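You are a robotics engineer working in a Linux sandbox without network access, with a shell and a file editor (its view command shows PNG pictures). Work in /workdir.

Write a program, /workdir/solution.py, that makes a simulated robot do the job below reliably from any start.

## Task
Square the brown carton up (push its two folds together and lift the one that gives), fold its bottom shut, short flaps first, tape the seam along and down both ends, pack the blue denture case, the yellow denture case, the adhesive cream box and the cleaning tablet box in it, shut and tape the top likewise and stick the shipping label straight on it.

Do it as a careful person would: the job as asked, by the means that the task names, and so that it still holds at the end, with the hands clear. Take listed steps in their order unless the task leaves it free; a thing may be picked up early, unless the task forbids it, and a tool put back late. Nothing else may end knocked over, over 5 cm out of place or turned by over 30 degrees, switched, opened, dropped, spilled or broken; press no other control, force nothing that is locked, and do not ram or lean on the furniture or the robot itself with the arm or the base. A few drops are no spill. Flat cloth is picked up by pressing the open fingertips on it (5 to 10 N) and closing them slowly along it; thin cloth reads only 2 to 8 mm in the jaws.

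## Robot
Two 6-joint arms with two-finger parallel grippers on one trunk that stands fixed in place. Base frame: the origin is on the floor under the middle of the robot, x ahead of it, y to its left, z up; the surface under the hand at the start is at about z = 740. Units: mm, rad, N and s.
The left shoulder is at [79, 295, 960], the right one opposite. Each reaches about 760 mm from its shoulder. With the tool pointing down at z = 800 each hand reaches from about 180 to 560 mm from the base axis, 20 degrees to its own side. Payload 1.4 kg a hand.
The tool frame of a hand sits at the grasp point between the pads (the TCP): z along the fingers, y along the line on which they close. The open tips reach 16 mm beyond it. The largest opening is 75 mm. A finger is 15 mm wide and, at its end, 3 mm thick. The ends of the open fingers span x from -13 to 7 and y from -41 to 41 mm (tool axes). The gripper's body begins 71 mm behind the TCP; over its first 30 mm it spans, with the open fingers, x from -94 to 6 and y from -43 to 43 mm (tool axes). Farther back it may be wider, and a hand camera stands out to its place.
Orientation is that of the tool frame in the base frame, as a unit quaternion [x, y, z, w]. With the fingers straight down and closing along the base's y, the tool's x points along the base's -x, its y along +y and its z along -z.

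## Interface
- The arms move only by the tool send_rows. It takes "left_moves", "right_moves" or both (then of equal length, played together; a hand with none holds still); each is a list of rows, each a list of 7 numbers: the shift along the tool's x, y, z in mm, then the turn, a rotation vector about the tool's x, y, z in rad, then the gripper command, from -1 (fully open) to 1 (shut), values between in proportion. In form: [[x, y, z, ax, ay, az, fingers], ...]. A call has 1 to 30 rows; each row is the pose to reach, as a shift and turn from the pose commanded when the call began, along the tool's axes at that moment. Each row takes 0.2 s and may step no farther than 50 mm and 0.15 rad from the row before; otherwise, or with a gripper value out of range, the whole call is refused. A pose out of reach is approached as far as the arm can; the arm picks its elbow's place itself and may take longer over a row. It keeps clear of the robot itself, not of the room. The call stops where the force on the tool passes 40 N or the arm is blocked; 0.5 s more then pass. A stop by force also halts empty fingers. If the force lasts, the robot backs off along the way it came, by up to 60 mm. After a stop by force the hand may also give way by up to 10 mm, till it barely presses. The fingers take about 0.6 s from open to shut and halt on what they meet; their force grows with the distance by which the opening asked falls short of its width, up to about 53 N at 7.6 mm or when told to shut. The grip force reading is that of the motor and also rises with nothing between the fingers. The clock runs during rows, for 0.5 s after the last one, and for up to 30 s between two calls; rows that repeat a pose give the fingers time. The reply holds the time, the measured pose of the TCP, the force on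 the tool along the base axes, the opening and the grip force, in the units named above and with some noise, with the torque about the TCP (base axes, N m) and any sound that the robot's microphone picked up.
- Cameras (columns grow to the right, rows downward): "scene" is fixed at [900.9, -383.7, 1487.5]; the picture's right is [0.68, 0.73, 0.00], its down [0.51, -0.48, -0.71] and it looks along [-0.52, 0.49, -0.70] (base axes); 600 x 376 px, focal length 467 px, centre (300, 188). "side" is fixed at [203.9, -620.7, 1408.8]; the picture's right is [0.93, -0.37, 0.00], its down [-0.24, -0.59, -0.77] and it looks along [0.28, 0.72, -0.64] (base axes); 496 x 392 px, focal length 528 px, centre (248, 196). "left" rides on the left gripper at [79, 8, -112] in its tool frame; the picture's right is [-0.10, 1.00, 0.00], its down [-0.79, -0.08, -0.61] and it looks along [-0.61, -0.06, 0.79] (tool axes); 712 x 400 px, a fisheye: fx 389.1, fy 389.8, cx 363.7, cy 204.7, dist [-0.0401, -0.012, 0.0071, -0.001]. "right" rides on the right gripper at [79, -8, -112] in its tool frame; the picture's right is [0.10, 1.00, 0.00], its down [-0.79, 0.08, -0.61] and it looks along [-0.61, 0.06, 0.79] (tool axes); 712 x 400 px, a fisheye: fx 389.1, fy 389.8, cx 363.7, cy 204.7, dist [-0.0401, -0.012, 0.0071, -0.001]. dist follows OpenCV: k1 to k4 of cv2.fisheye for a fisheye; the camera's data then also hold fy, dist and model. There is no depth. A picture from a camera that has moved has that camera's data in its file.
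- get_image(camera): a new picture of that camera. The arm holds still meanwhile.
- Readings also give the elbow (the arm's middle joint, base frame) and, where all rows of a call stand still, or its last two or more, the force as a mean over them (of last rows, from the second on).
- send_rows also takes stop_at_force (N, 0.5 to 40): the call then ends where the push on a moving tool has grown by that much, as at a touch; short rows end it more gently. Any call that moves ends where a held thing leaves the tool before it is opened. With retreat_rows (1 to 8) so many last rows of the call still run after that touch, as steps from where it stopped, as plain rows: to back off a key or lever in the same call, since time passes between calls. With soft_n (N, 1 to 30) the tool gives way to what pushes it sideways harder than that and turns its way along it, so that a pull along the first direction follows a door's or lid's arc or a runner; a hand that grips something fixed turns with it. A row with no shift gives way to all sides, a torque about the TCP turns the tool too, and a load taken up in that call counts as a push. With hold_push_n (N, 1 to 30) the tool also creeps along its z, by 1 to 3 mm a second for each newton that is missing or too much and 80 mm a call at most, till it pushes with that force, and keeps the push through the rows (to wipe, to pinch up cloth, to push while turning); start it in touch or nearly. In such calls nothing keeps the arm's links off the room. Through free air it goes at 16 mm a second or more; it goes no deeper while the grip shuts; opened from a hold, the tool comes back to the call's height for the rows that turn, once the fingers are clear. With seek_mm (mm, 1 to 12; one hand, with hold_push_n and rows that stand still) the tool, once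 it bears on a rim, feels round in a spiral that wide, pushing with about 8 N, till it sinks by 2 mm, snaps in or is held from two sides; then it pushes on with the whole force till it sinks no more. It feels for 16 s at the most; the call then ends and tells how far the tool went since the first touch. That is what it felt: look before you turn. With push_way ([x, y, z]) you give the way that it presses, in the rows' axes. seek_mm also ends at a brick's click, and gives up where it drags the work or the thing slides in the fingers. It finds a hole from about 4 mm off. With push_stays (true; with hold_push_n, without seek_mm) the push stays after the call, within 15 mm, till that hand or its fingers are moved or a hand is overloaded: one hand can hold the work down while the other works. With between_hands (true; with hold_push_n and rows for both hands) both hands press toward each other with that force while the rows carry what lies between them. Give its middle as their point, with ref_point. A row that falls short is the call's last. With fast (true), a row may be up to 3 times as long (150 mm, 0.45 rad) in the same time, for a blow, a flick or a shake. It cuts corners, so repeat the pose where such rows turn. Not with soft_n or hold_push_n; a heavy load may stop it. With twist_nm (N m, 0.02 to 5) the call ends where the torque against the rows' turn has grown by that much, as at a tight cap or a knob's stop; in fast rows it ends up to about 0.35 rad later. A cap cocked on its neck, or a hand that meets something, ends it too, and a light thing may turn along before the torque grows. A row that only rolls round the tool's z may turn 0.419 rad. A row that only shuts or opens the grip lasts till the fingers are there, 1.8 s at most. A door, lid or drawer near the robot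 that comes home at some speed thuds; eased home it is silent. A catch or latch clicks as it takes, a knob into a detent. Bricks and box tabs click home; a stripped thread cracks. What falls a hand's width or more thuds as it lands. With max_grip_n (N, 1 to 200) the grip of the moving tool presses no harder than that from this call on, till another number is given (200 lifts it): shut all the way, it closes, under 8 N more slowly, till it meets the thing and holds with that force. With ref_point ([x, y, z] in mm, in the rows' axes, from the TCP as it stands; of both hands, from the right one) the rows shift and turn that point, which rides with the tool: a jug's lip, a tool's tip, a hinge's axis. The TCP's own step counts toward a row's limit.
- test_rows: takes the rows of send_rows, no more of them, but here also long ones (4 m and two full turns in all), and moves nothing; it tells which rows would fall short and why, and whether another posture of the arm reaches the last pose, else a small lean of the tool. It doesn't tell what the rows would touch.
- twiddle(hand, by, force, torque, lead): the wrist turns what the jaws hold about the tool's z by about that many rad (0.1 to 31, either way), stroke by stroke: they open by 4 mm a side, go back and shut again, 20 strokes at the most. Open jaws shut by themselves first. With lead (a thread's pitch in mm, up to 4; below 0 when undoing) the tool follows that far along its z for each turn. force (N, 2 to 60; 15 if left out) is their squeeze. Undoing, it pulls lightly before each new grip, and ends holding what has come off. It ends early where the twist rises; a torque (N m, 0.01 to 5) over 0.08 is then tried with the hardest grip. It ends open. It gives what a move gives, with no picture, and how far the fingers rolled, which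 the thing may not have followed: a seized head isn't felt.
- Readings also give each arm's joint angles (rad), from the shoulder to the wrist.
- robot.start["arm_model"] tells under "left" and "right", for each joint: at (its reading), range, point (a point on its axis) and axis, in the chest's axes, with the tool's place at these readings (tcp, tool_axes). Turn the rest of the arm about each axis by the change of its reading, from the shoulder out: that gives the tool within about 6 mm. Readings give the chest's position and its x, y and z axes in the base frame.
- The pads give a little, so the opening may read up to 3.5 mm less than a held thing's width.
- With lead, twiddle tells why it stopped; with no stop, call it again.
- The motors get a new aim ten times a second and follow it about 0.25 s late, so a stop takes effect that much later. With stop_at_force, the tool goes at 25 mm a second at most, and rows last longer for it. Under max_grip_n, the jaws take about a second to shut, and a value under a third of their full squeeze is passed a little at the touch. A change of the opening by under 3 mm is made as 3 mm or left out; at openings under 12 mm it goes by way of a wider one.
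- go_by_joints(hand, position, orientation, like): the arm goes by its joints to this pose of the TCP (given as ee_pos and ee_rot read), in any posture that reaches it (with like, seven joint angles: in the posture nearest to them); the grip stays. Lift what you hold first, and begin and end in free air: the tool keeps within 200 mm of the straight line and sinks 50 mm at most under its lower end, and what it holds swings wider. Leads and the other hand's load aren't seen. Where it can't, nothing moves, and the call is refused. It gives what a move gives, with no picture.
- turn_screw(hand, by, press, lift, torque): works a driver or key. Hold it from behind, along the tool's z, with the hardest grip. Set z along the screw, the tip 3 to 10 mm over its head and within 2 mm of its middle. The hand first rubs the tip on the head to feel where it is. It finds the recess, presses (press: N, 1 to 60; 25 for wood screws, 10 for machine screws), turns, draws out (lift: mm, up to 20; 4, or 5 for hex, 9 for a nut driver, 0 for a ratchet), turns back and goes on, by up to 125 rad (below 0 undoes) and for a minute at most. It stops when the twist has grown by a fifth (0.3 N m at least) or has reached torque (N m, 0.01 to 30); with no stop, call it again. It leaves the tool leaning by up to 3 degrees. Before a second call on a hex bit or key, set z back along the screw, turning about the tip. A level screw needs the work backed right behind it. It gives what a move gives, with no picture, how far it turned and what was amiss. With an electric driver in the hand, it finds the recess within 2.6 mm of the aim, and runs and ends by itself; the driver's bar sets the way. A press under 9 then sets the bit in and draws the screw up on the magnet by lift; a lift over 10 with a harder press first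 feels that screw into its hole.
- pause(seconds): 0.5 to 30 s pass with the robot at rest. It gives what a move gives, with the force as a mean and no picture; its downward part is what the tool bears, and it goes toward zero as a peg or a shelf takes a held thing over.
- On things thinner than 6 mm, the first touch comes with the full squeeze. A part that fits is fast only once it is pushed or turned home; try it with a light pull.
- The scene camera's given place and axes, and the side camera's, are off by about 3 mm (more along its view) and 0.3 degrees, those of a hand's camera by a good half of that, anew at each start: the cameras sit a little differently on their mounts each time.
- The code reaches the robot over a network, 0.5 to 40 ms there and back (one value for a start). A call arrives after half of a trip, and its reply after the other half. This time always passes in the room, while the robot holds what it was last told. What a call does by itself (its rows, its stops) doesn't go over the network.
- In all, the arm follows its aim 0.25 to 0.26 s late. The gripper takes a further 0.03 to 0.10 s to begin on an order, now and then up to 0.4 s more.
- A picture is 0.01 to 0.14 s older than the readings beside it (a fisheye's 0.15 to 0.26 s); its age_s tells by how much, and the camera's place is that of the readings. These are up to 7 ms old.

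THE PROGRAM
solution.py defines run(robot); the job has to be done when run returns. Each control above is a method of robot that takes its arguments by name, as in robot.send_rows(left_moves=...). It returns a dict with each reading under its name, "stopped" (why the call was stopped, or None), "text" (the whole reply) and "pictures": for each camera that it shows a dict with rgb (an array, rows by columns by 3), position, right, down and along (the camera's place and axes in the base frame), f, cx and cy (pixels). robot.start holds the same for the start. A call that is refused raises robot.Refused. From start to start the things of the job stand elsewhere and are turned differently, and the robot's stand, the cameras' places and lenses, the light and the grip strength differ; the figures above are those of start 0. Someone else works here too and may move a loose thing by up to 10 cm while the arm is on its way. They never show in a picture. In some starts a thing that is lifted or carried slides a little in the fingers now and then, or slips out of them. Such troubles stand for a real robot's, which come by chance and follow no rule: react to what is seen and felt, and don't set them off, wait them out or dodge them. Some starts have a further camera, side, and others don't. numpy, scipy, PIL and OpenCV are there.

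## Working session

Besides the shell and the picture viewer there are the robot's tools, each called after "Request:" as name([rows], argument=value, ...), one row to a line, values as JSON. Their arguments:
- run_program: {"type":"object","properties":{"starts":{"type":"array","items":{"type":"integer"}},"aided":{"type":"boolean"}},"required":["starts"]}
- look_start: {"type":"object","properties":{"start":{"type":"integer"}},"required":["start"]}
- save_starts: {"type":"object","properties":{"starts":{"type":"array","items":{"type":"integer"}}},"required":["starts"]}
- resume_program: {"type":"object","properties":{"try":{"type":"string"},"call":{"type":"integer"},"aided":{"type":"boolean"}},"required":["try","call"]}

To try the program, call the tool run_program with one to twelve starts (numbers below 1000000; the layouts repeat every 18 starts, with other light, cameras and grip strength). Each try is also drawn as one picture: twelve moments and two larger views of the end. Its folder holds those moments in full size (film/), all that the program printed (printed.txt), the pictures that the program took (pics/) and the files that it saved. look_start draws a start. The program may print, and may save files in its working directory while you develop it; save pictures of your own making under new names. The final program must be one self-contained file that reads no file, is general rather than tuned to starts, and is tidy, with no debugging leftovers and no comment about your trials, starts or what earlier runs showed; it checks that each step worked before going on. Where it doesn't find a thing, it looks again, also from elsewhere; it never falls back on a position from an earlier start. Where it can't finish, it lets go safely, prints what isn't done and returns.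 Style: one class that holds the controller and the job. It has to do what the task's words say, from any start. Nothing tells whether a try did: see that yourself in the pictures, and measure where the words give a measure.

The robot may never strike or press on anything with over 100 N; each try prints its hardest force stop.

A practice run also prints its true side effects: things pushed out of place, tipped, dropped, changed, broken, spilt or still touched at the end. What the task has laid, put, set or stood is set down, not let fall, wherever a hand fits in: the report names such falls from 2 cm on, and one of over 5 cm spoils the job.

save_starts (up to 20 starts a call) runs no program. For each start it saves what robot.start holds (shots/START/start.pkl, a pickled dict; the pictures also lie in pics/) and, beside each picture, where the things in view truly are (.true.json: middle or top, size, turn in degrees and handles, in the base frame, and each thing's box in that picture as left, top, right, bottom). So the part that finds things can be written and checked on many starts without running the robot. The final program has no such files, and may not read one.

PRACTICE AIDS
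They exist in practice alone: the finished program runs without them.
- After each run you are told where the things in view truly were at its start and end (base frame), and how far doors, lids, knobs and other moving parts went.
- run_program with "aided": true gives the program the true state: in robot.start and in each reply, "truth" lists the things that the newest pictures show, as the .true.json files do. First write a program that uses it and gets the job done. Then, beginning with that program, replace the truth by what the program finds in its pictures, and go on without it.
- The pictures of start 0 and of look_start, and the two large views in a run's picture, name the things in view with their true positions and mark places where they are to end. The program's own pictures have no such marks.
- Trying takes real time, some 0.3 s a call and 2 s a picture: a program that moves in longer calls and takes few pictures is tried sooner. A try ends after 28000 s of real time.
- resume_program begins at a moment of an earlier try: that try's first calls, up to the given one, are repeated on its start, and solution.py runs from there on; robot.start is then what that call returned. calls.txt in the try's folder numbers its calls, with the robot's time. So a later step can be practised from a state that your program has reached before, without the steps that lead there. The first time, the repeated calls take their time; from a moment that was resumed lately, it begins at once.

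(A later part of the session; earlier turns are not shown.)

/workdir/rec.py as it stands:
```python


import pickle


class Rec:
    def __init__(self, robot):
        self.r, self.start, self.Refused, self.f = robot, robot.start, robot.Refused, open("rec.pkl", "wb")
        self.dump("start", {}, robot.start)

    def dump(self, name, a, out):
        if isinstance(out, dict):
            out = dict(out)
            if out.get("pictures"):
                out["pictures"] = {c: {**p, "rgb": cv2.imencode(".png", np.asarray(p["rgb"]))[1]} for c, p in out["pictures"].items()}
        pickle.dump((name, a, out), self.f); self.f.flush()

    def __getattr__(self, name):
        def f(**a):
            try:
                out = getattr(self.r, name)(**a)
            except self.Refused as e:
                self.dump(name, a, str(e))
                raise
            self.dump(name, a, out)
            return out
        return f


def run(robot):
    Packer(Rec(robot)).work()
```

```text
truly, at the start (base frame, mm): blue denture case middle [650.0, 214.0, 758.0], turned 112.0 degrees; brown carton inside top [440.0, 152.0, 813.0], turned -89.0 degrees; yellow denture case middle [664.0, 67.0, 758.0], turned -92.0 degrees; adhesive cream box middle [473.0, -258.0, 752.0], turned 24.0 degrees; cleaning tablet box middle [667.0, -18.0, 757.0], turned -179.0 degrees; shipping label middle [604.0, -194.0, 815.0], turned -89.0 degrees; brown carton left bottom flap middle [402.0, 177.0, 748.0], turned to 0.0 degrees (shut 90.0, open 0.0); brown carton front bottom flap middle [398.0, 151.0, 742.0], turned to 0.0 degrees (shut 90.0, open 0.0); brown carton back bottom flap middle [401.0, 12.0, 751.0], turned to 0.0 degrees (shut 90.0, open 0.0); brown carton left wall middle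 [481.0, 178.0, 748.0], turned to 2.0 degrees (shut 90.0, open 0.0); brown carton right bottom flap middle [405.0, -13.0, 744.0], turned to -0.0 degrees (shut 90.0, open 0.0); brown carton back wall middle [485.0, 13.0, 751.0], turned to 178.0 degrees (shut 90.0, open 0.0); door lever middle [118.0, 503.0, 1021.0], turned to -0.0 degrees (shut 0.0, open 40.0); brown carton right wall middle [485.0, -12.0, 744.0], turned to 2.0 degrees (shut 90.0, open 0.0); brown carton left top flap middle [561.0, 180.0, 748.0], turned to 0.0 degrees (shut 90.0, open 0.0); brown carton front top flap middle [566.0, 155.0, 742.0], turned to 0.0 degrees (shut 90.0, open 0.0)
truly, at the end (base frame, mm): brown carton middle [411.0, 90.0, 790.0], turned 17.0 degrees; shipping label middle [432.0, 20.0, 841.0], turned -73.0 degrees; brown carton front top flap middle [421.0, 56.0, 838.0], turned to 89.4 degrees (shut 90.0, open 0.0); brown carton left top flap middle [373.0, 4.0, 834.0], turned to 89.6 degrees (shut 90.0, open 0.0); red tape gun middle [519.0, 368.0, 769.0], turned 6.0 degrees; brown carton right top flap middle [491.0, 38.0, 834.0], turned to 89.6 degrees (shut 90.0, open 0.0); brown carton back top flap middle [443.0, -14.0, 839.0], turned to 89.2 degrees (shut 90.0, open 0.0); brown carton left wall middle [339.0, -7.0, 790.0], turned to 89.6 degrees (shut 90.0, open 0.0); brown carton back wall middle [453.0, -48.0, 790.0], turned to 90.4 degrees (shut 90.0, open 0.0); door lever middle [118.0, 503.0, 1021.0], turned to -0.0 degrees (shut 0.0, open 40.0)
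truly, parts that move: brown carton left bottom flap turns from 90 (shut) to 0 (open) degrees: 0 at the start, 0 to 120.9 on the way, 89.7 at the end; brown carton front bottom flap turns from 90 (shut) to 0 (open) degrees: 0 at the start, -40.5 to 90.3 on the way, 90 at the end; brown carton back bottom flap turns from 90 (shut) to 0 (open) degrees: 0 at the start, -40.1 to 90 on the way, 90 at the end; brown carton left wall turns from 90 (shut) to 0 (open) degrees: 2 at the start, 2 to 135 on the way, 89.6 at the end; brown carton right bottom flap turns from 90 (shut) to 0 (open) degrees: -0 at the start, -0 to 126.6 on the way, 89.7 at the end; brown carton back wall turns from 90 (shut) to 0 (open) degrees: 178 at the start, 45 to 178 on the way, 90.4 at the end; door lever turns from 0 (shut) to 40 (open) degrees: -0 at the start, -0 to -0 on the way, -0 at the end; brown carton right wall turns from 90 (shut) to 0 (open) degrees: 2 at the start, 2 to 135 on the way, 89.6 at the end

start 352: the program ran to its end; ended at 1557 s after 1084 calls; force stops 0; side effects: none; picture: runs/108_start352/film.png
truly, at the start (base frame, mm): blue denture case middle [578.0, 234.0, 758.0], turned 177.0 degrees; brown carton inside top [367.0, 99.0, 813.0], turned -88.0 degrees; yellow denture case middle [598.0, 107.0, 758.0], turned -109.0 degrees; adhesive cream box middle [437.0, -239.0, 752.0], turned -120.0 degrees; cleaning tablet box middle [575.0, -43.0, 757.0], turned -79.0 degrees; shipping label middle [558.0, -181.0, 815.0], turned -111.0 degrees; brown carton left bottom flap middle [328.0, 123.0, 748.0], turned to 0.0 degrees (shut 90.0, open 0.0); brown carton back bottom flap middle [331.0, -43.0, 751.0], turned to 0.0 degrees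 (shut 90.0, open 0.0); brown carton right bottom flap middle [335.0, -67.0, 744.0], turned to -0.0 degrees (shut 90.0, open 0.0); brown carton front bottom flap middle [325.0, 97.0, 742.0], turned to 0.0 degrees (shut 90.0, open 0.0); brown carton left wall middle [408.0, 125.0, 748.0], turned to 2.0 degrees (shut 90.0, open 0.0); brown carton back wall middle [414.0, -39.0, 751.0], turned to 178.0 degrees (shut 90.0, open 0.0); brown carton right wall middle [415.0, -65.0, 744.0], turned to 2.0 degrees (shut 90.0, open 0.0); brown carton left top flap middle [488.0, 128.0, 748.0], turned to 0.0 degrees (shut 90.0, open 0.0); brown carton front top flap middle [493.0, 103.0, 742.0], turned to 0.0 degrees (shut 90.0, open 0.0); brown carton back top flap middle [498.0, -36.0, 751.0], turned to 0.0 degrees (shut 90.0, open 0.0)
truly, at the end (base frame, mm): brown carton middle [372.0, 106.0, 790.0], turned 24.0 degrees; shipping label middle [404.0, 38.0, 840.0], turned -67.0 degrees; brown carton front top flap middle [387.0, 73.0, 838.0], turned to 90.2 degrees (shut 90.0, open 0.0); red tape gun middle [468.0, 369.0, 769.0], turned 14.0 degrees; brown carton left top flap middle [345.0, 15.0, 834.0], turned to 89.9 degrees (shut 90.0, open 0.0); brown carton right top flap middle [457.0, 65.0, 834.0], turned to 89.9 degrees (shut 90.0, open 0.0); brown carton back top flap middle [416.0, 7.0, 838.0], turned to 90.0 degrees (shut 90.0, open 0.0); brown carton left wall middle [313.0, 1.0, 790.0], turned to 89.8 degrees (shut 90.0, open 0.0); brown carton right wall middle [490.0, 79.0, 790.0], turned to 89.8 degrees (shut 90.0, open 0.0); brown carton back wall middle [431.0, -25.0, 790.0], turned to 90.2 degrees (shut 90.0, open 0.0); door lever middle [58.0, 484.0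, 1021.0], turned to -0.0 degrees (shut 0.0, open 40.0)
truly, parts that move: brown carton left bottom flap turns from 90 (shut) to 0 (open) degrees: 0 at the start, 0 to 122 on the way, 89.6 at the end; brown carton back bottom flap turns from 90 (shut) to 0 (open) degrees: 0 at the start, -40.2 to 90 on the way, 90 at the end; brown carton right bottom flap turns from 90 (shut) to 0 (open) degrees: -0 at the start, -0 to 122.9 on the way, 89.7 at the end; brown carton front bottom flap turns from 90 (shut) to 0 (open) degrees: 0 at the start, -41 to 90.3 on the way, 90.1 at the end; brown carton left wall turns from 90 (shut) to 0 (open) degrees: 2 at the start, 2 to 135 on the way, 89.8 at the end; brown carton back wall turns from 90 (shut) to 0 (open) degrees: 178 at the start, 45 to 178 on the way, 90.2 at the end; brown carton right wall turns from 90 (shut) to 0 (open) degrees: 2 at the start, 2 to 135 on the way, 89.8 at the end; brown carton left top flap turns from 90 (shut) to 0 (open) degrees: 0 at the start, 0 to 123.3 on the way, 89.9 at the end

start 356: the program ran to its end; ended at 1571 s after 1090 calls; force stops 0; side effects: none; picture: runs/108_start356/film.png
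truly, at the start (base frame, mm): blue denture case middle [584.0, 205.0, 758.0], turned -77.0 degrees; brown carton inside top [361.0, 161.0, 813.0], turned -85.0 degrees; yellow denture case middle [605.0, 84.0, 758.0], turned -87.0 degrees; adhesive cream box middle [483.0, -221.0, 752.0], turned -49.0 degrees; cleaning tablet box middle [604.0, -17.0, 757.0], turned 80.0 degrees; shipping label middle [601.0, -204.0, 815.0], turned -84.0 degrees; brown carton left bottom flap middle [322.0, 183.0, 748.0], turned to 0.0 degrees (shut 90.0, open 0.0); brown carton left wall middle [401.0, 190.0, 748.0], turned to 2.0 degrees (shut 90.0, open 0.0); brown carton front bottom flap middle [320.0, 158.0, 742.0], turned to 0.0 degrees (shut 90.0, open 0.0); brown carton left top flap middle [481.0, 196.0, 748.0], turned to 0.0 degrees (shut 90.0, open 0.0); brown carton front top flap middle [487.0, 171.0, 742.0], turned to 0.0 degrees (shut 90.0, open 0.0); brown carton back bottom flap middle [331.0, 18.0, 751.0], turned to 0.0 degrees (shut 90.0, open 0.0); brown carton back wall middle [415.0, 25.0, 751.0], turned to 178.0 degrees (shut 90.0, open 0.0); brown carton right bottom flap middle [337.0, -6.0, 744.0], turned to -0.0 degrees (shut 90.0, open 0.0); brown carton right wall middle [417.0, 0.0, 744.0], turned to 2.0 degrees (shut 90.0, open 0.0); brown carton back top flap middle [498.0, 32.0, 751.0], turned to 0.0 degrees (shut 90.0, open 0.0)
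truly, at the end (base frame, mm): brown carton middle [378.0, 99.0, 790.0], turned 24.0 degrees; shipping label middle [403.0, 31.0, 840.0], turned -67.0 degrees; brown carton front top flap middle [393.0, 67.0, 838.0], turned to 90.3 degrees (shut 90.0, open 0.0); red tape gun middle [464.0, 374.0, 769.0], turned 8.0 degrees; brown carton left top flap middle [351.0, 9.0, 834.0], turned to 89.9 degrees (shut 90.0, open 0.0); brown carton right top flap middle [463.0, 58.0, 834.0], turned to 89.9 degrees (shut 90.0, open 0.0); brown carton back top flap middle [422.0, 1.0, 838.0], turned to 90.0 degrees (shut 90.0, open 0.0); brown carton left wall middle [319.0, -6.0, 790.0], turned to 89.9 degrees (shut 90.0, open 0.0); brown carton right wall middle [496.0, 73.0, 790.0], turned to 89.9 degrees (shut 90.0, open 0.0); brown carton back wall middle [436.0, -32.0, 790.0], turned to 90.1 degrees (shut 90.0, open 0.0); door lever middle [45.0, 483.0, 1021.0], turned to -0.0 degrees (shut 0.0, open 40.0); carton leaflet middle [766.0, 204.0, 873.0], turned -83.0 degrees
truly, parts that move: brown carton left bottom flap turns from 90 (shut) to 0 (open) degrees: 0 at the start, 0 to 125.2 on the way, 89.7 at the end; brown carton left wall turns from 90 (shut) to 0 (open) degrees: 2 at the start, 2 to 135 on the way, 89.9 at the end; brown carton front bottom flap turns from 90 (shut) to 0 (open) degrees: 0 at the start, -41 to 90.3 on the way, 89.9 at the end; brown carton left top flap turns from 90 (shut) to 0 (open) degrees: 0 at the start, 0 to 128.4 on the way, 89.9 at the end; brown carton front top flap turns from 90 (shut) to 0 (open) degrees: 0 at the start, -39.8 to 90.3 on the way, 90.3 at the end; brown carton back bottom flap turns from 90 (shut) to 0 (open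) degrees: 0 at the start, -40.5 to 90 on the way, 90 at the end; brown carton back wall turns from 90 (shut) to 0 (open) degrees: 178 at the start, 45 to 178 on the way, 90.1 at the end; brown carton right bottom flap turns from 90 (shut) to 0 (open) degrees: -0 at the start, -0 to 122.9 on the way, 89.7 at the end
```

```bash
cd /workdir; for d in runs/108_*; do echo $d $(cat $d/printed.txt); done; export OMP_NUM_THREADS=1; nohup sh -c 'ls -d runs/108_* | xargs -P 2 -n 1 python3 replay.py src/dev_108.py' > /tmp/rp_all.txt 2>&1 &
```

```text
runs/108_start309
runs/108_start343
runs/108_start345
runs/108_start346
runs/108_start349
runs/108_start351
runs/108_start352
runs/108_start354
runs/108_start355
runs/108_start356
runs/108_start357
runs/108_start359
```

View /workdir/runs/108_start351/film.png

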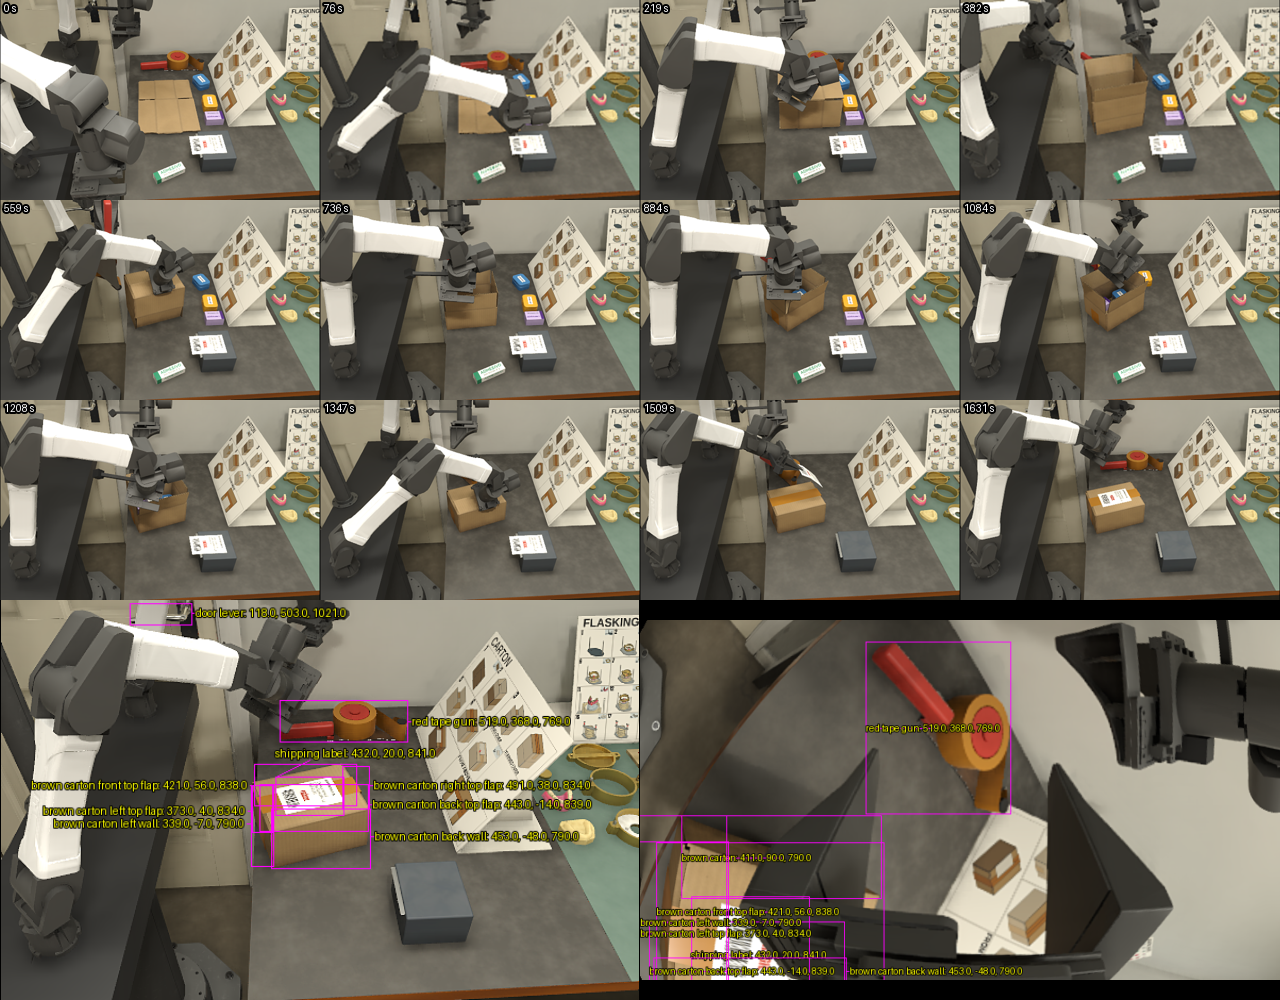

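```bash
cd /workdir; cat > near.sh <<'EOF'
#!/bin/bash
# near.sh RUN : near misses in the replayed dbg files
for d in runs/$1_*; do s=${d##*start}; echo "== $s L$((s%18)) $(grep -E 'TAPED' $d/dbg.txt | cut -c7- | tr -d ' ' | tr '\n' ' ') fetches $(grep -c ^fetch $d/dbg.txt) low: $(grep ^fetch $d/dbg.txt | awk '$3<1{printf "%s ",$3}')"
grep -E "TROUBLE|MISSED|BLOCKED|GIVEWAY|REGRIP|FAILED|CRASH|TEXT.*(reach|force|blocked|thud)" $d/dbg.txt | cut -c1-110 | tr '\n' ';'
grep -E "seen.* q([0-7][0-9]|[0-9]|-[0-9]+)$" $d/dbg.txt | tr '\n' ';' | sed 's/ *seen//g'; echo; done
EOF
chmod +x near.sh; while [ $(wc -l < /tmp/rp_all.txt) -lt 12 ]; do sleep 20; done; cat /tmp/rp_all.txt | cut -c1-50; ./near.sh 108
```

```text
Still running in the background as job /tmp/bash_jobs.1000/d5e376877e4d (pid 5833).
```

```bash
cat /tmp/bash_jobs.1000/d5e376877e4d/stdout
```

```text
108_start309 same 1098 calls, worst 0 left 0
108_start343 same 1205 calls, worst 0 left 0
108_start345 same 1070 calls, worst 0 left 0
108_start346 same 1082 calls, worst 0 left 0
108_start349 same 1176 calls, worst 0 left 0
108_start351 same 1142 calls, worst 0 left 0
108_start352 same 1084 calls, worst 0 left 0
108_start354 same 1038 calls, worst 0 left 0
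108_start355 same 1147 calls, worst 0 left 0
108_start356 same 1090 calls, worst 0 left 0
108_start357 same 1116 calls, worst 0 left 0
108_start359 same 1110 calls, worst 0 left 0
== 309 L3 rr/rrr/rrrrrrrr/rr/S rr/rr/rrrrrrrr/rr/rS  fetches 2 low: -7.9 -7.0 
MISSED 74.4;
== 343 L1 rr/rrr/rrrrrrrr/rr/rS rr/rrr/rrrrrrrr/rr/r,S,rS,rS  fetches 3 low: 
STAGE 364 563s REGRIP; 578 yellow q55;
== 345 L3 rr/rrr/rrrrrrrr/rr/rS rr/rr/rrrrrrrr/rr/S,rS  fetches 1 low: -7.1 
 561 yellow q51;
== 346 L4 rr/rrr/rrrrrrrr/rr/rS rr/rr/rrrrrrrr/rr/S,rS  fetches 1 low: 0.7 

== 349 L7 rr/rr/rrrrrrrr/rr/S rr/rr/rrrrrrrr/rr/S,rS  fetches 4 low: -2.5 
MISSED 0.0;MISSED 75.0;
== 351 L9 rr/rrr/rrrrrrrr/rr/rS rr/rrr/rrrrrrrr/rrr/r,S,rS,r,S  fetches 3 low: 
MISSED 0.0; 505 carton q79; 600 carton q77;
== 352 L10 rr/rrr/rrrrrrrr/r/rS rr/rr/rrrrrrrr/rr/S,rS,rS  fetches 1 low: 
 963 label q73;
== 354 L12 r/rrr/rrr/rrrr/rrrrrrrr/rrr/S rr/rrr/rrrrrrrr/rrr/S  fetches 0 low: 
BLOCKED 329 25.0;TEXT 767 right hand out of reach, approached as far as the arm can: row 5 (row 5: the arm would meet the other;BLOCKED 789 25.9;
== 355 L13 rr/rr/rrrrrrrr/rr/S rr/rr/rrrrrrrr/rr/S,rS  fetches 3 low: 
 572 yellow q67;
== 356 L14 rr/rr/rrrrrrrr/rr/rS rr/rrr/rrrrrrrr/rrr/r,S,rS  fetches 1 low: 
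MISSED 0.0; 558 yellow q35;
== 357 L15 r/S,rr/rr/rr/rrrrrrrr/r/rS r/rr/rr/rrr/rrrrrrrr/rr/S,rS  fetches 1 low: 
 696 carton q78;
== 359 L17 rr/rr/rrrrrrrr/rr/S rr/rrr/rrrrrrrr/r/r,S,rS  fetches 1 low: 
STAGE 803 1247s TROUBLE the left flap doesn't fold; 586 yellow q54; 702 carton q79;
```

```bash
cd /workdir; for s in 354 357; do echo == $s; awk '/STAGE.* tape$/{n++} n>=1 && /STAGE.* tape$/{c=34} c>0{print; c--}' runs/108_start$s/dbg.txt | cut -c1-100 | sed 's/\. */ /g; s/  */ /g' | head -n $([ $s = 354 ] && echo 32 || echo 50); done
```

```text
== 354
STAGE 357 540s tape
 held 365 0 2 q58 0 4 true x -1 4 roller 0 0
 seen 365 carton q89
366 tape |l [-137 0 69 ] e [-2 0 -1 ] 0 F [0 3 4 ]
369 tape |l [-123 0 12 ] e [-1 0 0 ] 0 F [-1 -2 1 ]
370 tape |l [-115 -1 10 ] e [-4 -1 -2 ] 1 F [ 1 2 -4 ]
rip371 371 tape |l [-103 -2 14 ] e [ 7 -2 2 ] 1 F [ 5 2 -5 ]
374 tape |l [-102 0 41 ] e [ 8 0 -1 ] 2 F [4 0 1 ]
swing 7
375 tape |l [-111 2 43 ] e [0 2 1 ] 1 F [-1 1 5 ]
376 tape |l [-115 1 47 ] e [ 3 1 -1 ] 1 F [-1 -1 3 ]
378 tape |l [-111 -1 76 ] e [ 1 -1 3 ] 1 F [-1 0 4 ]
380 tape |l [-84 0 73 ] e [2 0 0 ] 0 F [-1 -2 0 ]
381 tape |l [-83 1 68 ] e [1 1 4 ] 1 F [-1 -3 3 ]
rip382 382 tape |l [-83 0 62 ] e [ 1 0 -1 ] 0 F [-1 -5 -5 ]
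rip384 rip387 387 tape |l [-36 1 62 ] e [ 4 1 -1 ] 1 F [ 1 -2 -11 ]
TEXT 388 heard: snap
 held 395 0 1 q58 0 0 true x -1 4 roller 0 0
 seen 395 carton q88
396 tape |l [-135 0 70 ] e [0 0 0 ] 0 F [ 1 0 -4 ]
399 tape |l [-124 0 13 ] e [-2 0 1 ] 0 F [0 2 3 ]
400 tape |l [-116 2 8 ] e [-5 2 -4 ] 1 F [0 0 6 ]
rip401 401 tape |l [-114 0 10 ] e [-4 0 -2 ] 1 F [5 1 1 ]
rip402 rip404 404 tape |l [-114 0 44 ] e [-4 0 2 ] 1 F [5 0 1 ]
swing 6
405 tape |l [-115 -1 46 ] e [-4 -1 4 ] 1 F [1 2 1 ]
406 tape |l [-114 1 45 ] e [ 4 1 -3 ] 0 F [0 0 1 ]
408 tape |l [-108 -1 73 ] e [ 4 -1 0 ] 1 F [ 0 -2 -1 ]
410 tape |l [-86 -1 72 ] e [ 0 -1 -1 ] 0 F [0 3 0 ]
411 tape |l [-84 0 66 ] e [0 0 2 ] 0 F [0 4 3 ]
rip412 412 tape |l [-85 1 62 ] e [-1 1 -1 ] 0 F [-1 4 2 ]
rip414 rip415 rip417 417 tape |l [-40 -1 62 ] e [ 0 -1 -1 ] 1 F [ 1 2 -8 ]
== 357
STAGE 358 544s tape
 held 366 -0 5 q60 1 0 true x -1 4 roller 0 0
 seen 366 carton q88
367 tape |l [-133 0 71 ] e [2 0 1 ] 0 F [ 0 -1 -1 ]
370 tape |l [-122 0 13 ] e [0 0 1 ] 0 F [ 0 -1 -2 ]
371 tape |l [-111 0 12 ] e [0 0 0 ] 0 F [ 0 -1 -1 ]
rip372 372 tape |l [-109 -1 13 ] e [ 1 -1 1 ] 1 F [ 4 -1 -2 ]
375 tape |l [-108 1 42 ] e [2 1 0 ] 0 F [ 4 -3 -2 ]
376 tape |l [-114 1 41 ] e [-3 1 -1 ] 1 F [ 0 -2 -2 ]
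377 tape |l [-115 1 45 ] e [ 3 1 -3 ] 0 F [ 0 0 -1 ]
379 tape |l [-112 -2 73 ] e [ 0 -2 0 ] 0 F [0 1 0 ]
381 tape |l [-85 1 71 ] e [ 1 1 -2 ] 0 F [0 2 0 ]
382 tape |l [-84 1 67 ] e [0 1 3 ] 0 F [ 0 0 -1 ]
TEXT 383 heard: snap, rip
383 tape |l [-88 2 62 ] e [-4 2 -1 ] 1 F [ 0 -1 -6 ]
rip386 388 tape |l [-39 0 62 ] e [ 1 0 -1 ] 0 F [ 0 1 -5 ]
TEXT 389 heard: snap
 held 396 0 0 q59 -0 1 true x -1 4 roller 0 0
 seen 396 carton q87
397 tape |l [-135 -2 72 ] e [ 0 -2 2 ] 1 F [ 0 1 -1 ]
400 tape |l [-124 -1 11 ] e [-2 -1 -1 ] 0 F [ 0 0 -1 ]
401 tape |l [-110 0 9 ] e [ 1 0 -3 ] 0 F [0 3 1 ]
rip402 402 tape |l [-108 1 8 ] e [ 2 1 -4 ] 1 F [4 5 3 ]
rip404 405 tape |l [-107 1 41 ] e [ 3 1 -1 ] 1 F [4 0 0 ]
406 tape |l [-112 1 42 ] e [-1 1 0 ] 1 F [ 0 -3 -2 ]
407 tape |l [-113 -2 48 ] e [ 5 -2 0 ] 1 F [ 0 -1 -1 ]
409 tape |l [-113 2 73 ] e [-1 2 0 ] 0 F [ 0 -2 -2 ]
411 tape |l [-84 1 70 ] e [ 2 1 -3 ] 0 F [ 0 -1 -1 ]
412 tape |l [-81 -5 70 ] e [ 3 -5 6 ] 1 F [ 0 0 -1 ]
rip413 413 tape |l [-87 -1 63 ] e [-3 -1 0 ] 1 F [ 0 -1 -6 ]
rip416 418 tape |l [-43 -1 62 ] e [-3 -1 -1 ] 1 F [ 1 -1 -7 ]
rip420 rip422 rip426 rip429 rip432 rip434 rip437 rip440 441 tape |l [86 0 65 ] e [0 0 2 ] 0 F [
442 tape |l [84 1 68 ] e [-2 1 4 ] 1 F [-1 -1 -2 ]
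 seen 450 carton q85
STAGE 864 1265s tape
 held 872 2 1 q59 -1 6 true x -1 4 roller 0 0
 seen 872 carton q93
873 tape |l [-135 2 65 ] e [ 0 2 -5 ] 0 F [0 5 3 ]
876 tape |l [-122 -1 11 ] e [ 0 -1 -1 ] 0 F [ 0 11 8 ]
877 tape |l [-114 0 11 ] e [-3 0 -1 ] 1 F [ 0 10 7 ]
rip878 878 tape |l [-107 2 11 ] e [ 3 2 -1 ] 0 F [4 2 0 ]
881 tape |l [-106 2 39 ] e [ 4 2 -3 ] 1 F [ 3 -1 -1 ]
882 tape |l [-111 5 40 ] e [ 0 5 -2 ] 1 F [0 0 0 ]
883 tape |l [-113 -1 49 ] e [ 5 -1 1 ] 1 F [ 0 0 -1 ]
885 tape |l [-112 0 75 ] e [0 0 2 ] 0 F [0 3 1 ]
887 tape |l [-85 1 71 ] e [ 1 1 -2 ] 1 F [0 1 0 ]
888 tape |l [-84 -3 67 ] e [ 0 -3 3 ] 1 F [-1 3 1 ]
rip889 889 tape |l [-89 2 61 ] e [-5 2 -2 ] 1 F [ 0 2 -4 ]
rip892 894 tape |l [-40 1 62 ] e [ 0 1 -1 ] 1 F [ 0 5 -1 ]
TEXT 895 heard: snap
```

```bash
cd /workdir; grep -B12 -A3 "TROUBLE" runs/108_start359/dbg.txt | cut -c1-150 | sed 's/\. */ /g; s/  */ /g'; grep -B6 -A1 "MISSED 7" runs/108_start309/dbg.txt runs/108_start349/dbg.txt | cut -d- -f2- | cut -c1-130; rm -f runs/108_*/rec.pkl; cmp solution.py <(cat final.py rec.py) && echo same
```

```text
791 push -36 |l [ 1 103 89 ] e [1 0 1 ] 0 F [ 0 -1 -2 ] |r [-62 -34 72 ] e [ 0 -3 1 ] 1 F [ 1 -2 -1 ]
792 push -24 |l [ 1 95 93 ] e [ 1 1 -1 ] 0 F [ 0 -2 -2 ] |r [-62 -34 72 ] e [ 0 -3 1 ] 1 F [ 1 -2 -1 ]
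793 push -12 |l [-1 85 96 ] e [-1 1 -2 ] 1 F [ 0 -2 -1 ] |r [-63 -35 72 ] e [-1 -4 1 ] 2 F [ 3 -2 -3 ]
794 push 0 |l [ 1 72 98 ] e [ 1 -1 -2 ] 1 F [ 0 -5 1 ] |r [-65 -45 73 ] e [ -3 -14 1 ] 4 F [-1 6 -1 ]
795 push 11 |l [ 0 59 103 ] e [ 0 -3 4 ] 1 F [ 0 -6 -2 ] |r [-68 -51 74 ] e [ -7 -17 -1 ] 5 F [ 1 6 -2 ]
796 push 23 |l [-2 45 96 ] e [-2 -6 -1 ] 2 F [ 0 -4 -2 ] |r [-67 -50 79 ] e [ -6 -14 0 ] 5 F [ 5 3 -3 ]
797 push 36 |l [-2 40 91 ] e [-2 -2 -1 ] 0 F [ 0 -5 -4 ] |r [-67 -54 81 ] e [ -6 -15 0 ] 4 F [ 4 2 -4 ]
798 push 48 |l [-2 48 79 ] e [-2 15 -6 ] 3 F [ 0 -5 -4 ] |r [-68 -55 81 ] e [ -7 -16 0 ] 5 F [ 3 2 -3 ]
799 push 60 |l [-2 46 76 ] e [-2 20 0 ] 4 F [ 0 -6 -6 ] |r [-68 -55 81 ] e [ -7 -16 0 ] 4 F [ 3 2 -2 ]
800 push 72 |l [-1 39 71 ] e [-1 17 4 ] 3 F [ 0 -7 -7 ] |r [-71 -61 81 ] e [ -9 -22 0 ] 6 F [ 2 2 -2 ]
801 push 84 |l [ 2 34 65 ] e [ 2 16 10 ] 3 F [-1 -7 -9 ] |r [-72 -66 81 ] e [-11 -27 0 ] 7 F [-1 3 -1 ]
802 push 97 |l [ 1 32 59 ] e [ 1 14 14 ] 3 F [ -1 -7 -10 ] |r [-75 -69 81 ] e [-13 -30 -1 ] 8 F [ 1 2 -1 ]
STAGE 803 1247s TROUBLE the left flap doesn't fold
 seen 815 carton q92
 seen 815 gun q95
STAGE 815 1267s the long flaps don't stay folded
600 set |l [264. 160. 873.] e [-3.  0. -1.] 1 F [1. 1. 3.]
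  seen 609 carton q89
plan cleaning tablet box left -39.3
fetch left -7.9
  seen 612 cleani q95
619 at cleaning tablet box |l [-18.   9.   0.] e [-9.  9. -5.] 2 F [-1. -6.  0.]
runs/108_start309/dbg.txt:MISSED 74.4
  seen 628 carton q89
-
689 set |l [383.  40. 872.] e [-2. -1. -2.] 0 F [0. 0. 2.]
  seen 698 carton q92
plan yellow denture case left -55.9
fetch right -2.5
  seen 701 yellow q93
708 at yellow denture case |r [-6. 11. 16.] e [ 0. 10. 15.] 2 F [-1.  2. -3.]
runs/108_start349/dbg.txt:MISSED 75.0
  seen 717 carton q92
same
```

Request:
run_program(starts=[360,362,365,366,368,371,376,363,372,375,367,373])

```text
start 360: the program ran to its end; ended at 1503 s after 1078 calls; force stops 0; side effects: none; picture: runs/109_start360/film.png
truly, at the start (base frame, mm): blue denture case middle [627.0, 193.0, 758.0], turned 95.0 degrees; brown carton inside top [423.0, 157.0, 813.0], turned -91.0 degrees; yellow denture case middle [643.0, 62.0, 758.0], turned -94.0 degrees; adhesive cream box middle [455.0, -222.0, 752.0], turned 178.0 degrees; cleaning tablet box middle [374.0, -121.0, 757.0], turned -22.0 degrees; shipping label middle [571.0, -196.0, 815.0], turned -91.0 degrees; brown carton left bottom flap middle [386.0, 183.0, 748.0], turned to 0.0 degrees (shut 90.0, open 0.0); brown carton front bottom flap middle [381.0, 158.0, 742.0], turned to 0.0 degrees (shut 90.0, open 0.0); brown carton left wall middle [466.0, 181.0, 748.0], turned to 2.0 degrees (shut 90.0, open 0.0); brown carton back bottom flap middle [378.0, 19.0, 751.0], turned to 0.0 degrees (shut 90.0, open 0.0); brown carton right bottom flap middle [381.0, -7.0, 744.0], turned to -0.0 degrees (shut 90.0, open 0.0); brown carton back wall middle [462.0, 16.0, 751.0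], turned to 178.0 degrees (shut 90.0, open 0.0); door lever middle [118.0, 522.0, 1021.0], turned to -0.0 degrees (shut 0.0, open 40.0); brown carton left top flap middle [546.0, 179.0, 748.0], turned to 0.0 degrees (shut 90.0, open 0.0); brown carton right wall middle [461.0, -9.0, 744.0], turned to 2.0 degrees (shut 90.0, open 0.0); brown carton front top flap middle [549.0, 154.0, 742.0], turned to 0.0 degrees (shut 90.0, open 0.0)
truly, at the end (base frame, mm): brown carton middle [390.0, 101.0, 790.0], turned 25.0 degrees; shipping label middle [425.0, 34.0, 840.0], turned -65.0 degrees; brown carton front top flap middle [405.0, 68.0, 838.0], turned to 90.2 degrees (shut 90.0, open 0.0); brown carton left top flap middle [365.0, 10.0, 834.0], turned to 89.9 degrees (shut 90.0, open 0.0); red tape gun middle [517.0, 369.0, 769.0], turned 3.0 degrees; brown carton right top flap middle [477.0, 61.0, 834.0], turned to 89.9 degrees (shut 90.0, open 0.0); brown carton back top flap middle [436.0, 3.0, 838.0], turned to 89.9 degrees (shut 90.0, open 0.0); brown carton left wall middle [333.0, -5.0, 790.0], turned to 89.3 degrees (shut 90.0, open 0.0); brown carton right wall middle [509.0, 76.0, 790.0], turned to 89.3 degrees (shut 90.0, open 0.0); brown carton front bottom flap middle [405.0, 68.0, 742.0], turned to 90.0 degrees (shut 90.0, open 0.0); brown carton back wall middle [451.0, -30.0, 790.0], turned to 90.7 degrees (shut 90.0, open 0.0); door lever middle [118.0, 522.0, 1021.0], turned to -0.0 degrees (shut 0.0, open 40.0)
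truly, parts that move: brown carton left bottom flap turns from 90 (shut) to 0 (open) degrees: 0 at the start, 0 to 127.1 on the way, 89.7 at the end; brown carton front bottom flap turns from 90 (shut) to 0 (open) degrees: 0 at the start, -41.1 to 90.4 on the way, 90 at the end; brown carton left wall turns from 90 (shut) to 0 (open) degrees: 2 at the start, 2 to 135 on the way, 89.3 at the end; brown carton back bottom flap turns from 90 (shut) to 0 (open) degrees: 0 at the start, -40.2 to 90 on the way, 90 at the end; brown carton right bottom flap turns from 90 (shut) to 0 (open) degrees: -0 at the start, -0 to 129.8 on the way, 89.7 at the end; brown carton back wall turns from 90 (shut) to 0 (open) degrees: 178 at the start, 45 to 178 on the way, 90.7 at the end; door lever turns from 0 (shut) to 40 (open) degrees: -0 at the start, -0 to -0 on the way, -0 at the end; brown carton left top flap turns from 90 (shut) to 0 (open) degrees: 0 at the start, 0 to 131.1 on the way, 89.9 at the end

start 362: the program ran to its end; ended at 1422 s after 1022 calls; force stops 0; side effects: none; picture: runs/109_start362/film.png
truly, at the start (base frame, mm): blue denture case middle [592.0, 206.0, 758.0], turned -112.0 degrees; brown carton inside top [325.0, 122.0, 813.0], turned -102.0 degrees; yellow denture case middle [577.0, 57.0, 758.0], turned -8.0 degrees; adhesive cream box middle [374.0, -207.0, 752.0], turned 148.0 degrees; cleaning tablet box middle [511.0, -46.0, 757.0], turned -92.0 degrees; shipping label middle [535.0, -207.0, 815.0], turned -126.0 degrees; brown carton left wall middle [371.0, 138.0, 748.0], turned to 2.0 degrees (shut 90.0, open 0.0); brown carton back wall middle [337.0, -24.0, 751.0], turned to 178.0 degrees (shut 90.0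, open 0.0); brown carton left bottom flap middle [293.0, 154.0, 748.0], turned to 0.0 degrees (shut 90.0, open 0.0); brown carton front bottom flap middle [284.0, 130.0, 742.0], turned to 0.0 degrees (shut 90.0, open 0.0); brown carton back top flap middle [419.0, -41.0, 751.0], turned to 0.0 degrees (shut 90.0, open 0.0); brown carton back bottom flap middle [255.0, -7.0, 751.0], turned to 0.0 degrees (shut 90.0, open 0.0); brown carton left top flap middle [449.0, 122.0, 748.0], turned to 0.0 degrees (shut 90.0, open 0.0); brown carton front top flap middle [448.0, 96.0, 742.0], turned to 0.0 degrees (shut 90.0, open 0.0); red tape gun middle [461.0, 373.0, 769.0], turned 3.0 degrees; label feeder middle [556.0, -222.0, 777.0], turned -126.0 degrees
truly, at the end (base frame, mm): brown carton middle [357.0, 112.0, 790.0], turned 28.0 degrees; shipping label middle [405.0, 51.0, 840.0], turned -62.0 degrees; brown carton front top flap middle [374.0, 81.0, 838.0], turned to 90.2 degrees (shut 90.0, open 0.0); brown carton right top flap middle [446.0, 78.0, 834.0], turned to 89.8 degrees (shut 90.0, open 0.0); brown carton right wall middle [477.0, 95.0, 790.0], turned to 89.7 degrees (shut 90.0, open 0.0); brown carton back top flap middle [409.0, 18.0, 838.0], turned to 90.0 degrees (shut 90.0, open 0.0); brown carton left top flap middle [338.0, 20.0, 834.0], turned to 89.8 degrees (shut 90.0, open 0.0); red tape gun middle [461.0, 373.0, 769.0], turned 3.0 degrees; brown carton back wall middle [426.0, -14.0, 790.0], turned to 90.3 degrees (shut 90.0, open 0.0); brown carton left wall middle [306.0, 3.0, 790.0], turned to 89.7 degrees (shut 90.0, open 0.0); door lever middle [77.0, 525.0, 1021.0], turned to -0.0 degrees (shut 0.0, open 40.0); carton leaflet middle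 [751.0, 124.0, 873.0], turned -94.0 degrees
truly, parts that move: brown carton left wall turns from 90 (shut) to 0 (open) degrees: 2 at the start, 2 to 135 on the way, 89.7 at the end; brown carton back wall turns from 90 (shut) to 0 (open) degrees: 178 at the start, 45 to 178 on the way, 90.3 at the end; brown carton left bottom flap turns from 90 (shut) to 0 (open) degrees: 0 at the start, 0 to 124.4 on the way, 89.6 at the end; brown carton front bottom flap turns from 90 (shut) to 0 (open) degrees: 0 at the start, -41.4 to 90.3 on the way, 90 at the end; brown carton back top flap turns from 90 (shut) to 0 (open) degrees: 0 at the start, -39.8 to 90 on the way, 90 at the end; brown carton back bottom flap turns from 90 (shut) to 0 (open) degrees: 0 at the start, -40.8 to 89.7 on the way, 89.7 at the end; brown carton left top flap turns from 90 (shut) to 0 (open) degrees: 0 at the start, 0 to 118.6 on the way, 89.8 at the end; brown carton front top flap turns from 90 (shut) to 0 (open) degrees: 0 at the start, -41.8 to 90.3 on the way, 90.2 at the end

start 365: the program ran to its end; ended at 1474 s after 1068 calls; force stops 0; side effects: none; picture: runs/109_start365/film.png
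truly, at the start (base frame, mm): blue denture case middle [568.0, 219.0, 758.0], turned -82.0 degrees; brown carton inside top [348.0, 178.0, 813.0], turned -86.0 degrees; yellow denture case middle [569.0, 84.0, 758.0], turned 11.0 degrees; adhesive cream box middle [366.0, -171.0, 752.0], turned 144.0 degrees; cleaning tablet box middle [573.0, -31.0, 757.0], turned -102.0 degrees; shipping label middle [530.0, -160.0, 815.0], turned -86.0 degrees; brown carton left bottom flap middle [308.0, 200.0, 748.0], turned to 0.0 degrees (shut 90.0, open 0.0); brown carton left wall middle [388.0, 206.0, 748.0], turned to 2.0 degrees (shut 90.0, open 0.0); brown carton front bottom flap middle [306.0, 175.0, 742.0], turned to 0.0 degrees (shut 90.0, open 0.0); brown carton left top flap middle [468.0, 211.0, 748.0], turned to 0.0 degrees (shut 90.0, open 0.0); red tape gun middle [418.0, 395.0, 769.0], turned 9.0 degrees; brown carton front top flap middle [474.0, 187.0, 742.0], turned to 0.0 degrees (shut 90.0, open 0.0); brown carton back bottom flap middle [316.0, 35.0, 751.0], turned to 0.0 degrees (shut 90.0, open 0.0); brown carton back wall middle [400.0, 41.0, 751.0], turned to 178.0 degrees (shut 90.0, open 0.0); brown carton right bottom flap middle [322.0, 10.0, 744.0], turned to -0.0 degrees (shut 90.0, open 0.0); brown carton right wall middle [402.0, 16.0, 744.0], turned to 2.0 degrees (shut 90.0, open 0.0)
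truly, at the end (base frame, mm): brown carton middle [369.0, 103.0, 790.0], turned 27.0 degrees; shipping label middle [399.0, 39.0, 840.0], turned -63.0 degrees; brown carton front top flap middle [385.0, 71.0, 838.0], turned to 90.3 degrees (shut 90.0, open 0.0); red tape gun middle [417.0, 395.0, 769.0], turned 10.0 degrees; brown carton right top flap middle [456.0, 66.0, 834.0], turned to 89.9 degrees (shut 90.0, open 0.0); brown carton right wall middle [488.0, 82.0, 790.0], turned to 89.8 degrees (shut 90.0, open 0.0); brown carton left top flap middle [347.0, 11.0, 834.0], turned to 89.9 degrees (shut 90.0, open 0.0); brown carton back top flap middle [418.0, 6.0, 838.0], turned to 90.2 degrees (shut 90.0, open 0.0); brown carton left wall middle [315.0, -5.0, 790.0], turned to 89.8 degrees (shut 90.0, open 0.0); brown carton back wall middle [434.0, -25.0, 790.0], turned to 90.2 degrees (shut 90.0, open 0.0); door lever middle [9.0, 511.0, 1021.0], turned to -0.0 degrees (shut 0.0, open 40.0); carton leaflet middle [718.0, 204.0, 873.0], turned -86.0 degrees
truly, parts that move: brown carton left bottom flap turns from 90 (shut) to 0 (open) degrees: 0 at the start, 0 to 124.6 on the way, 89.7 at the end; brown carton left wall turns from 90 (shut) to 0 (open) degrees: 2 at the start, 2 to 135 on the way, 89.8 at the end; brown carton front bottom flap turns from 90 (shut) to 0 (open) degrees: 0 at the start, -41.2 to 90.3 on the way, 90.1 at the end; brown carton left top flap turns from 90 (shut) to 0 (open) degrees: 0 at the start, 0 to 127.5 on the way, 89.9 at the end; brown carton front top flap turns from 90 (shut) to 0 (open) degrees: 0 at the start, -40 to 90.4 on the way, 90.3 at the end; brown carton back bottom flap turns from 90 (shut) to 0 (open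) degrees: 0 at the start, -40.2 to 90 on the way, 90 at the end; brown carton back wall turns from 90 (shut) to 0 (open) degrees: 178 at the start, 45 to 178 on the way, 90.2 at the end; brown carton right bottom flap turns from 90 (shut) to 0 (open) degrees: -0 at the start, -0 to 128.4 on the way, 89.7 at the end

start 366: the program ran to its end; ended at 1416 s after 1016 calls; force stops 0; side effects: none; picture: runs/109_start366/film.png
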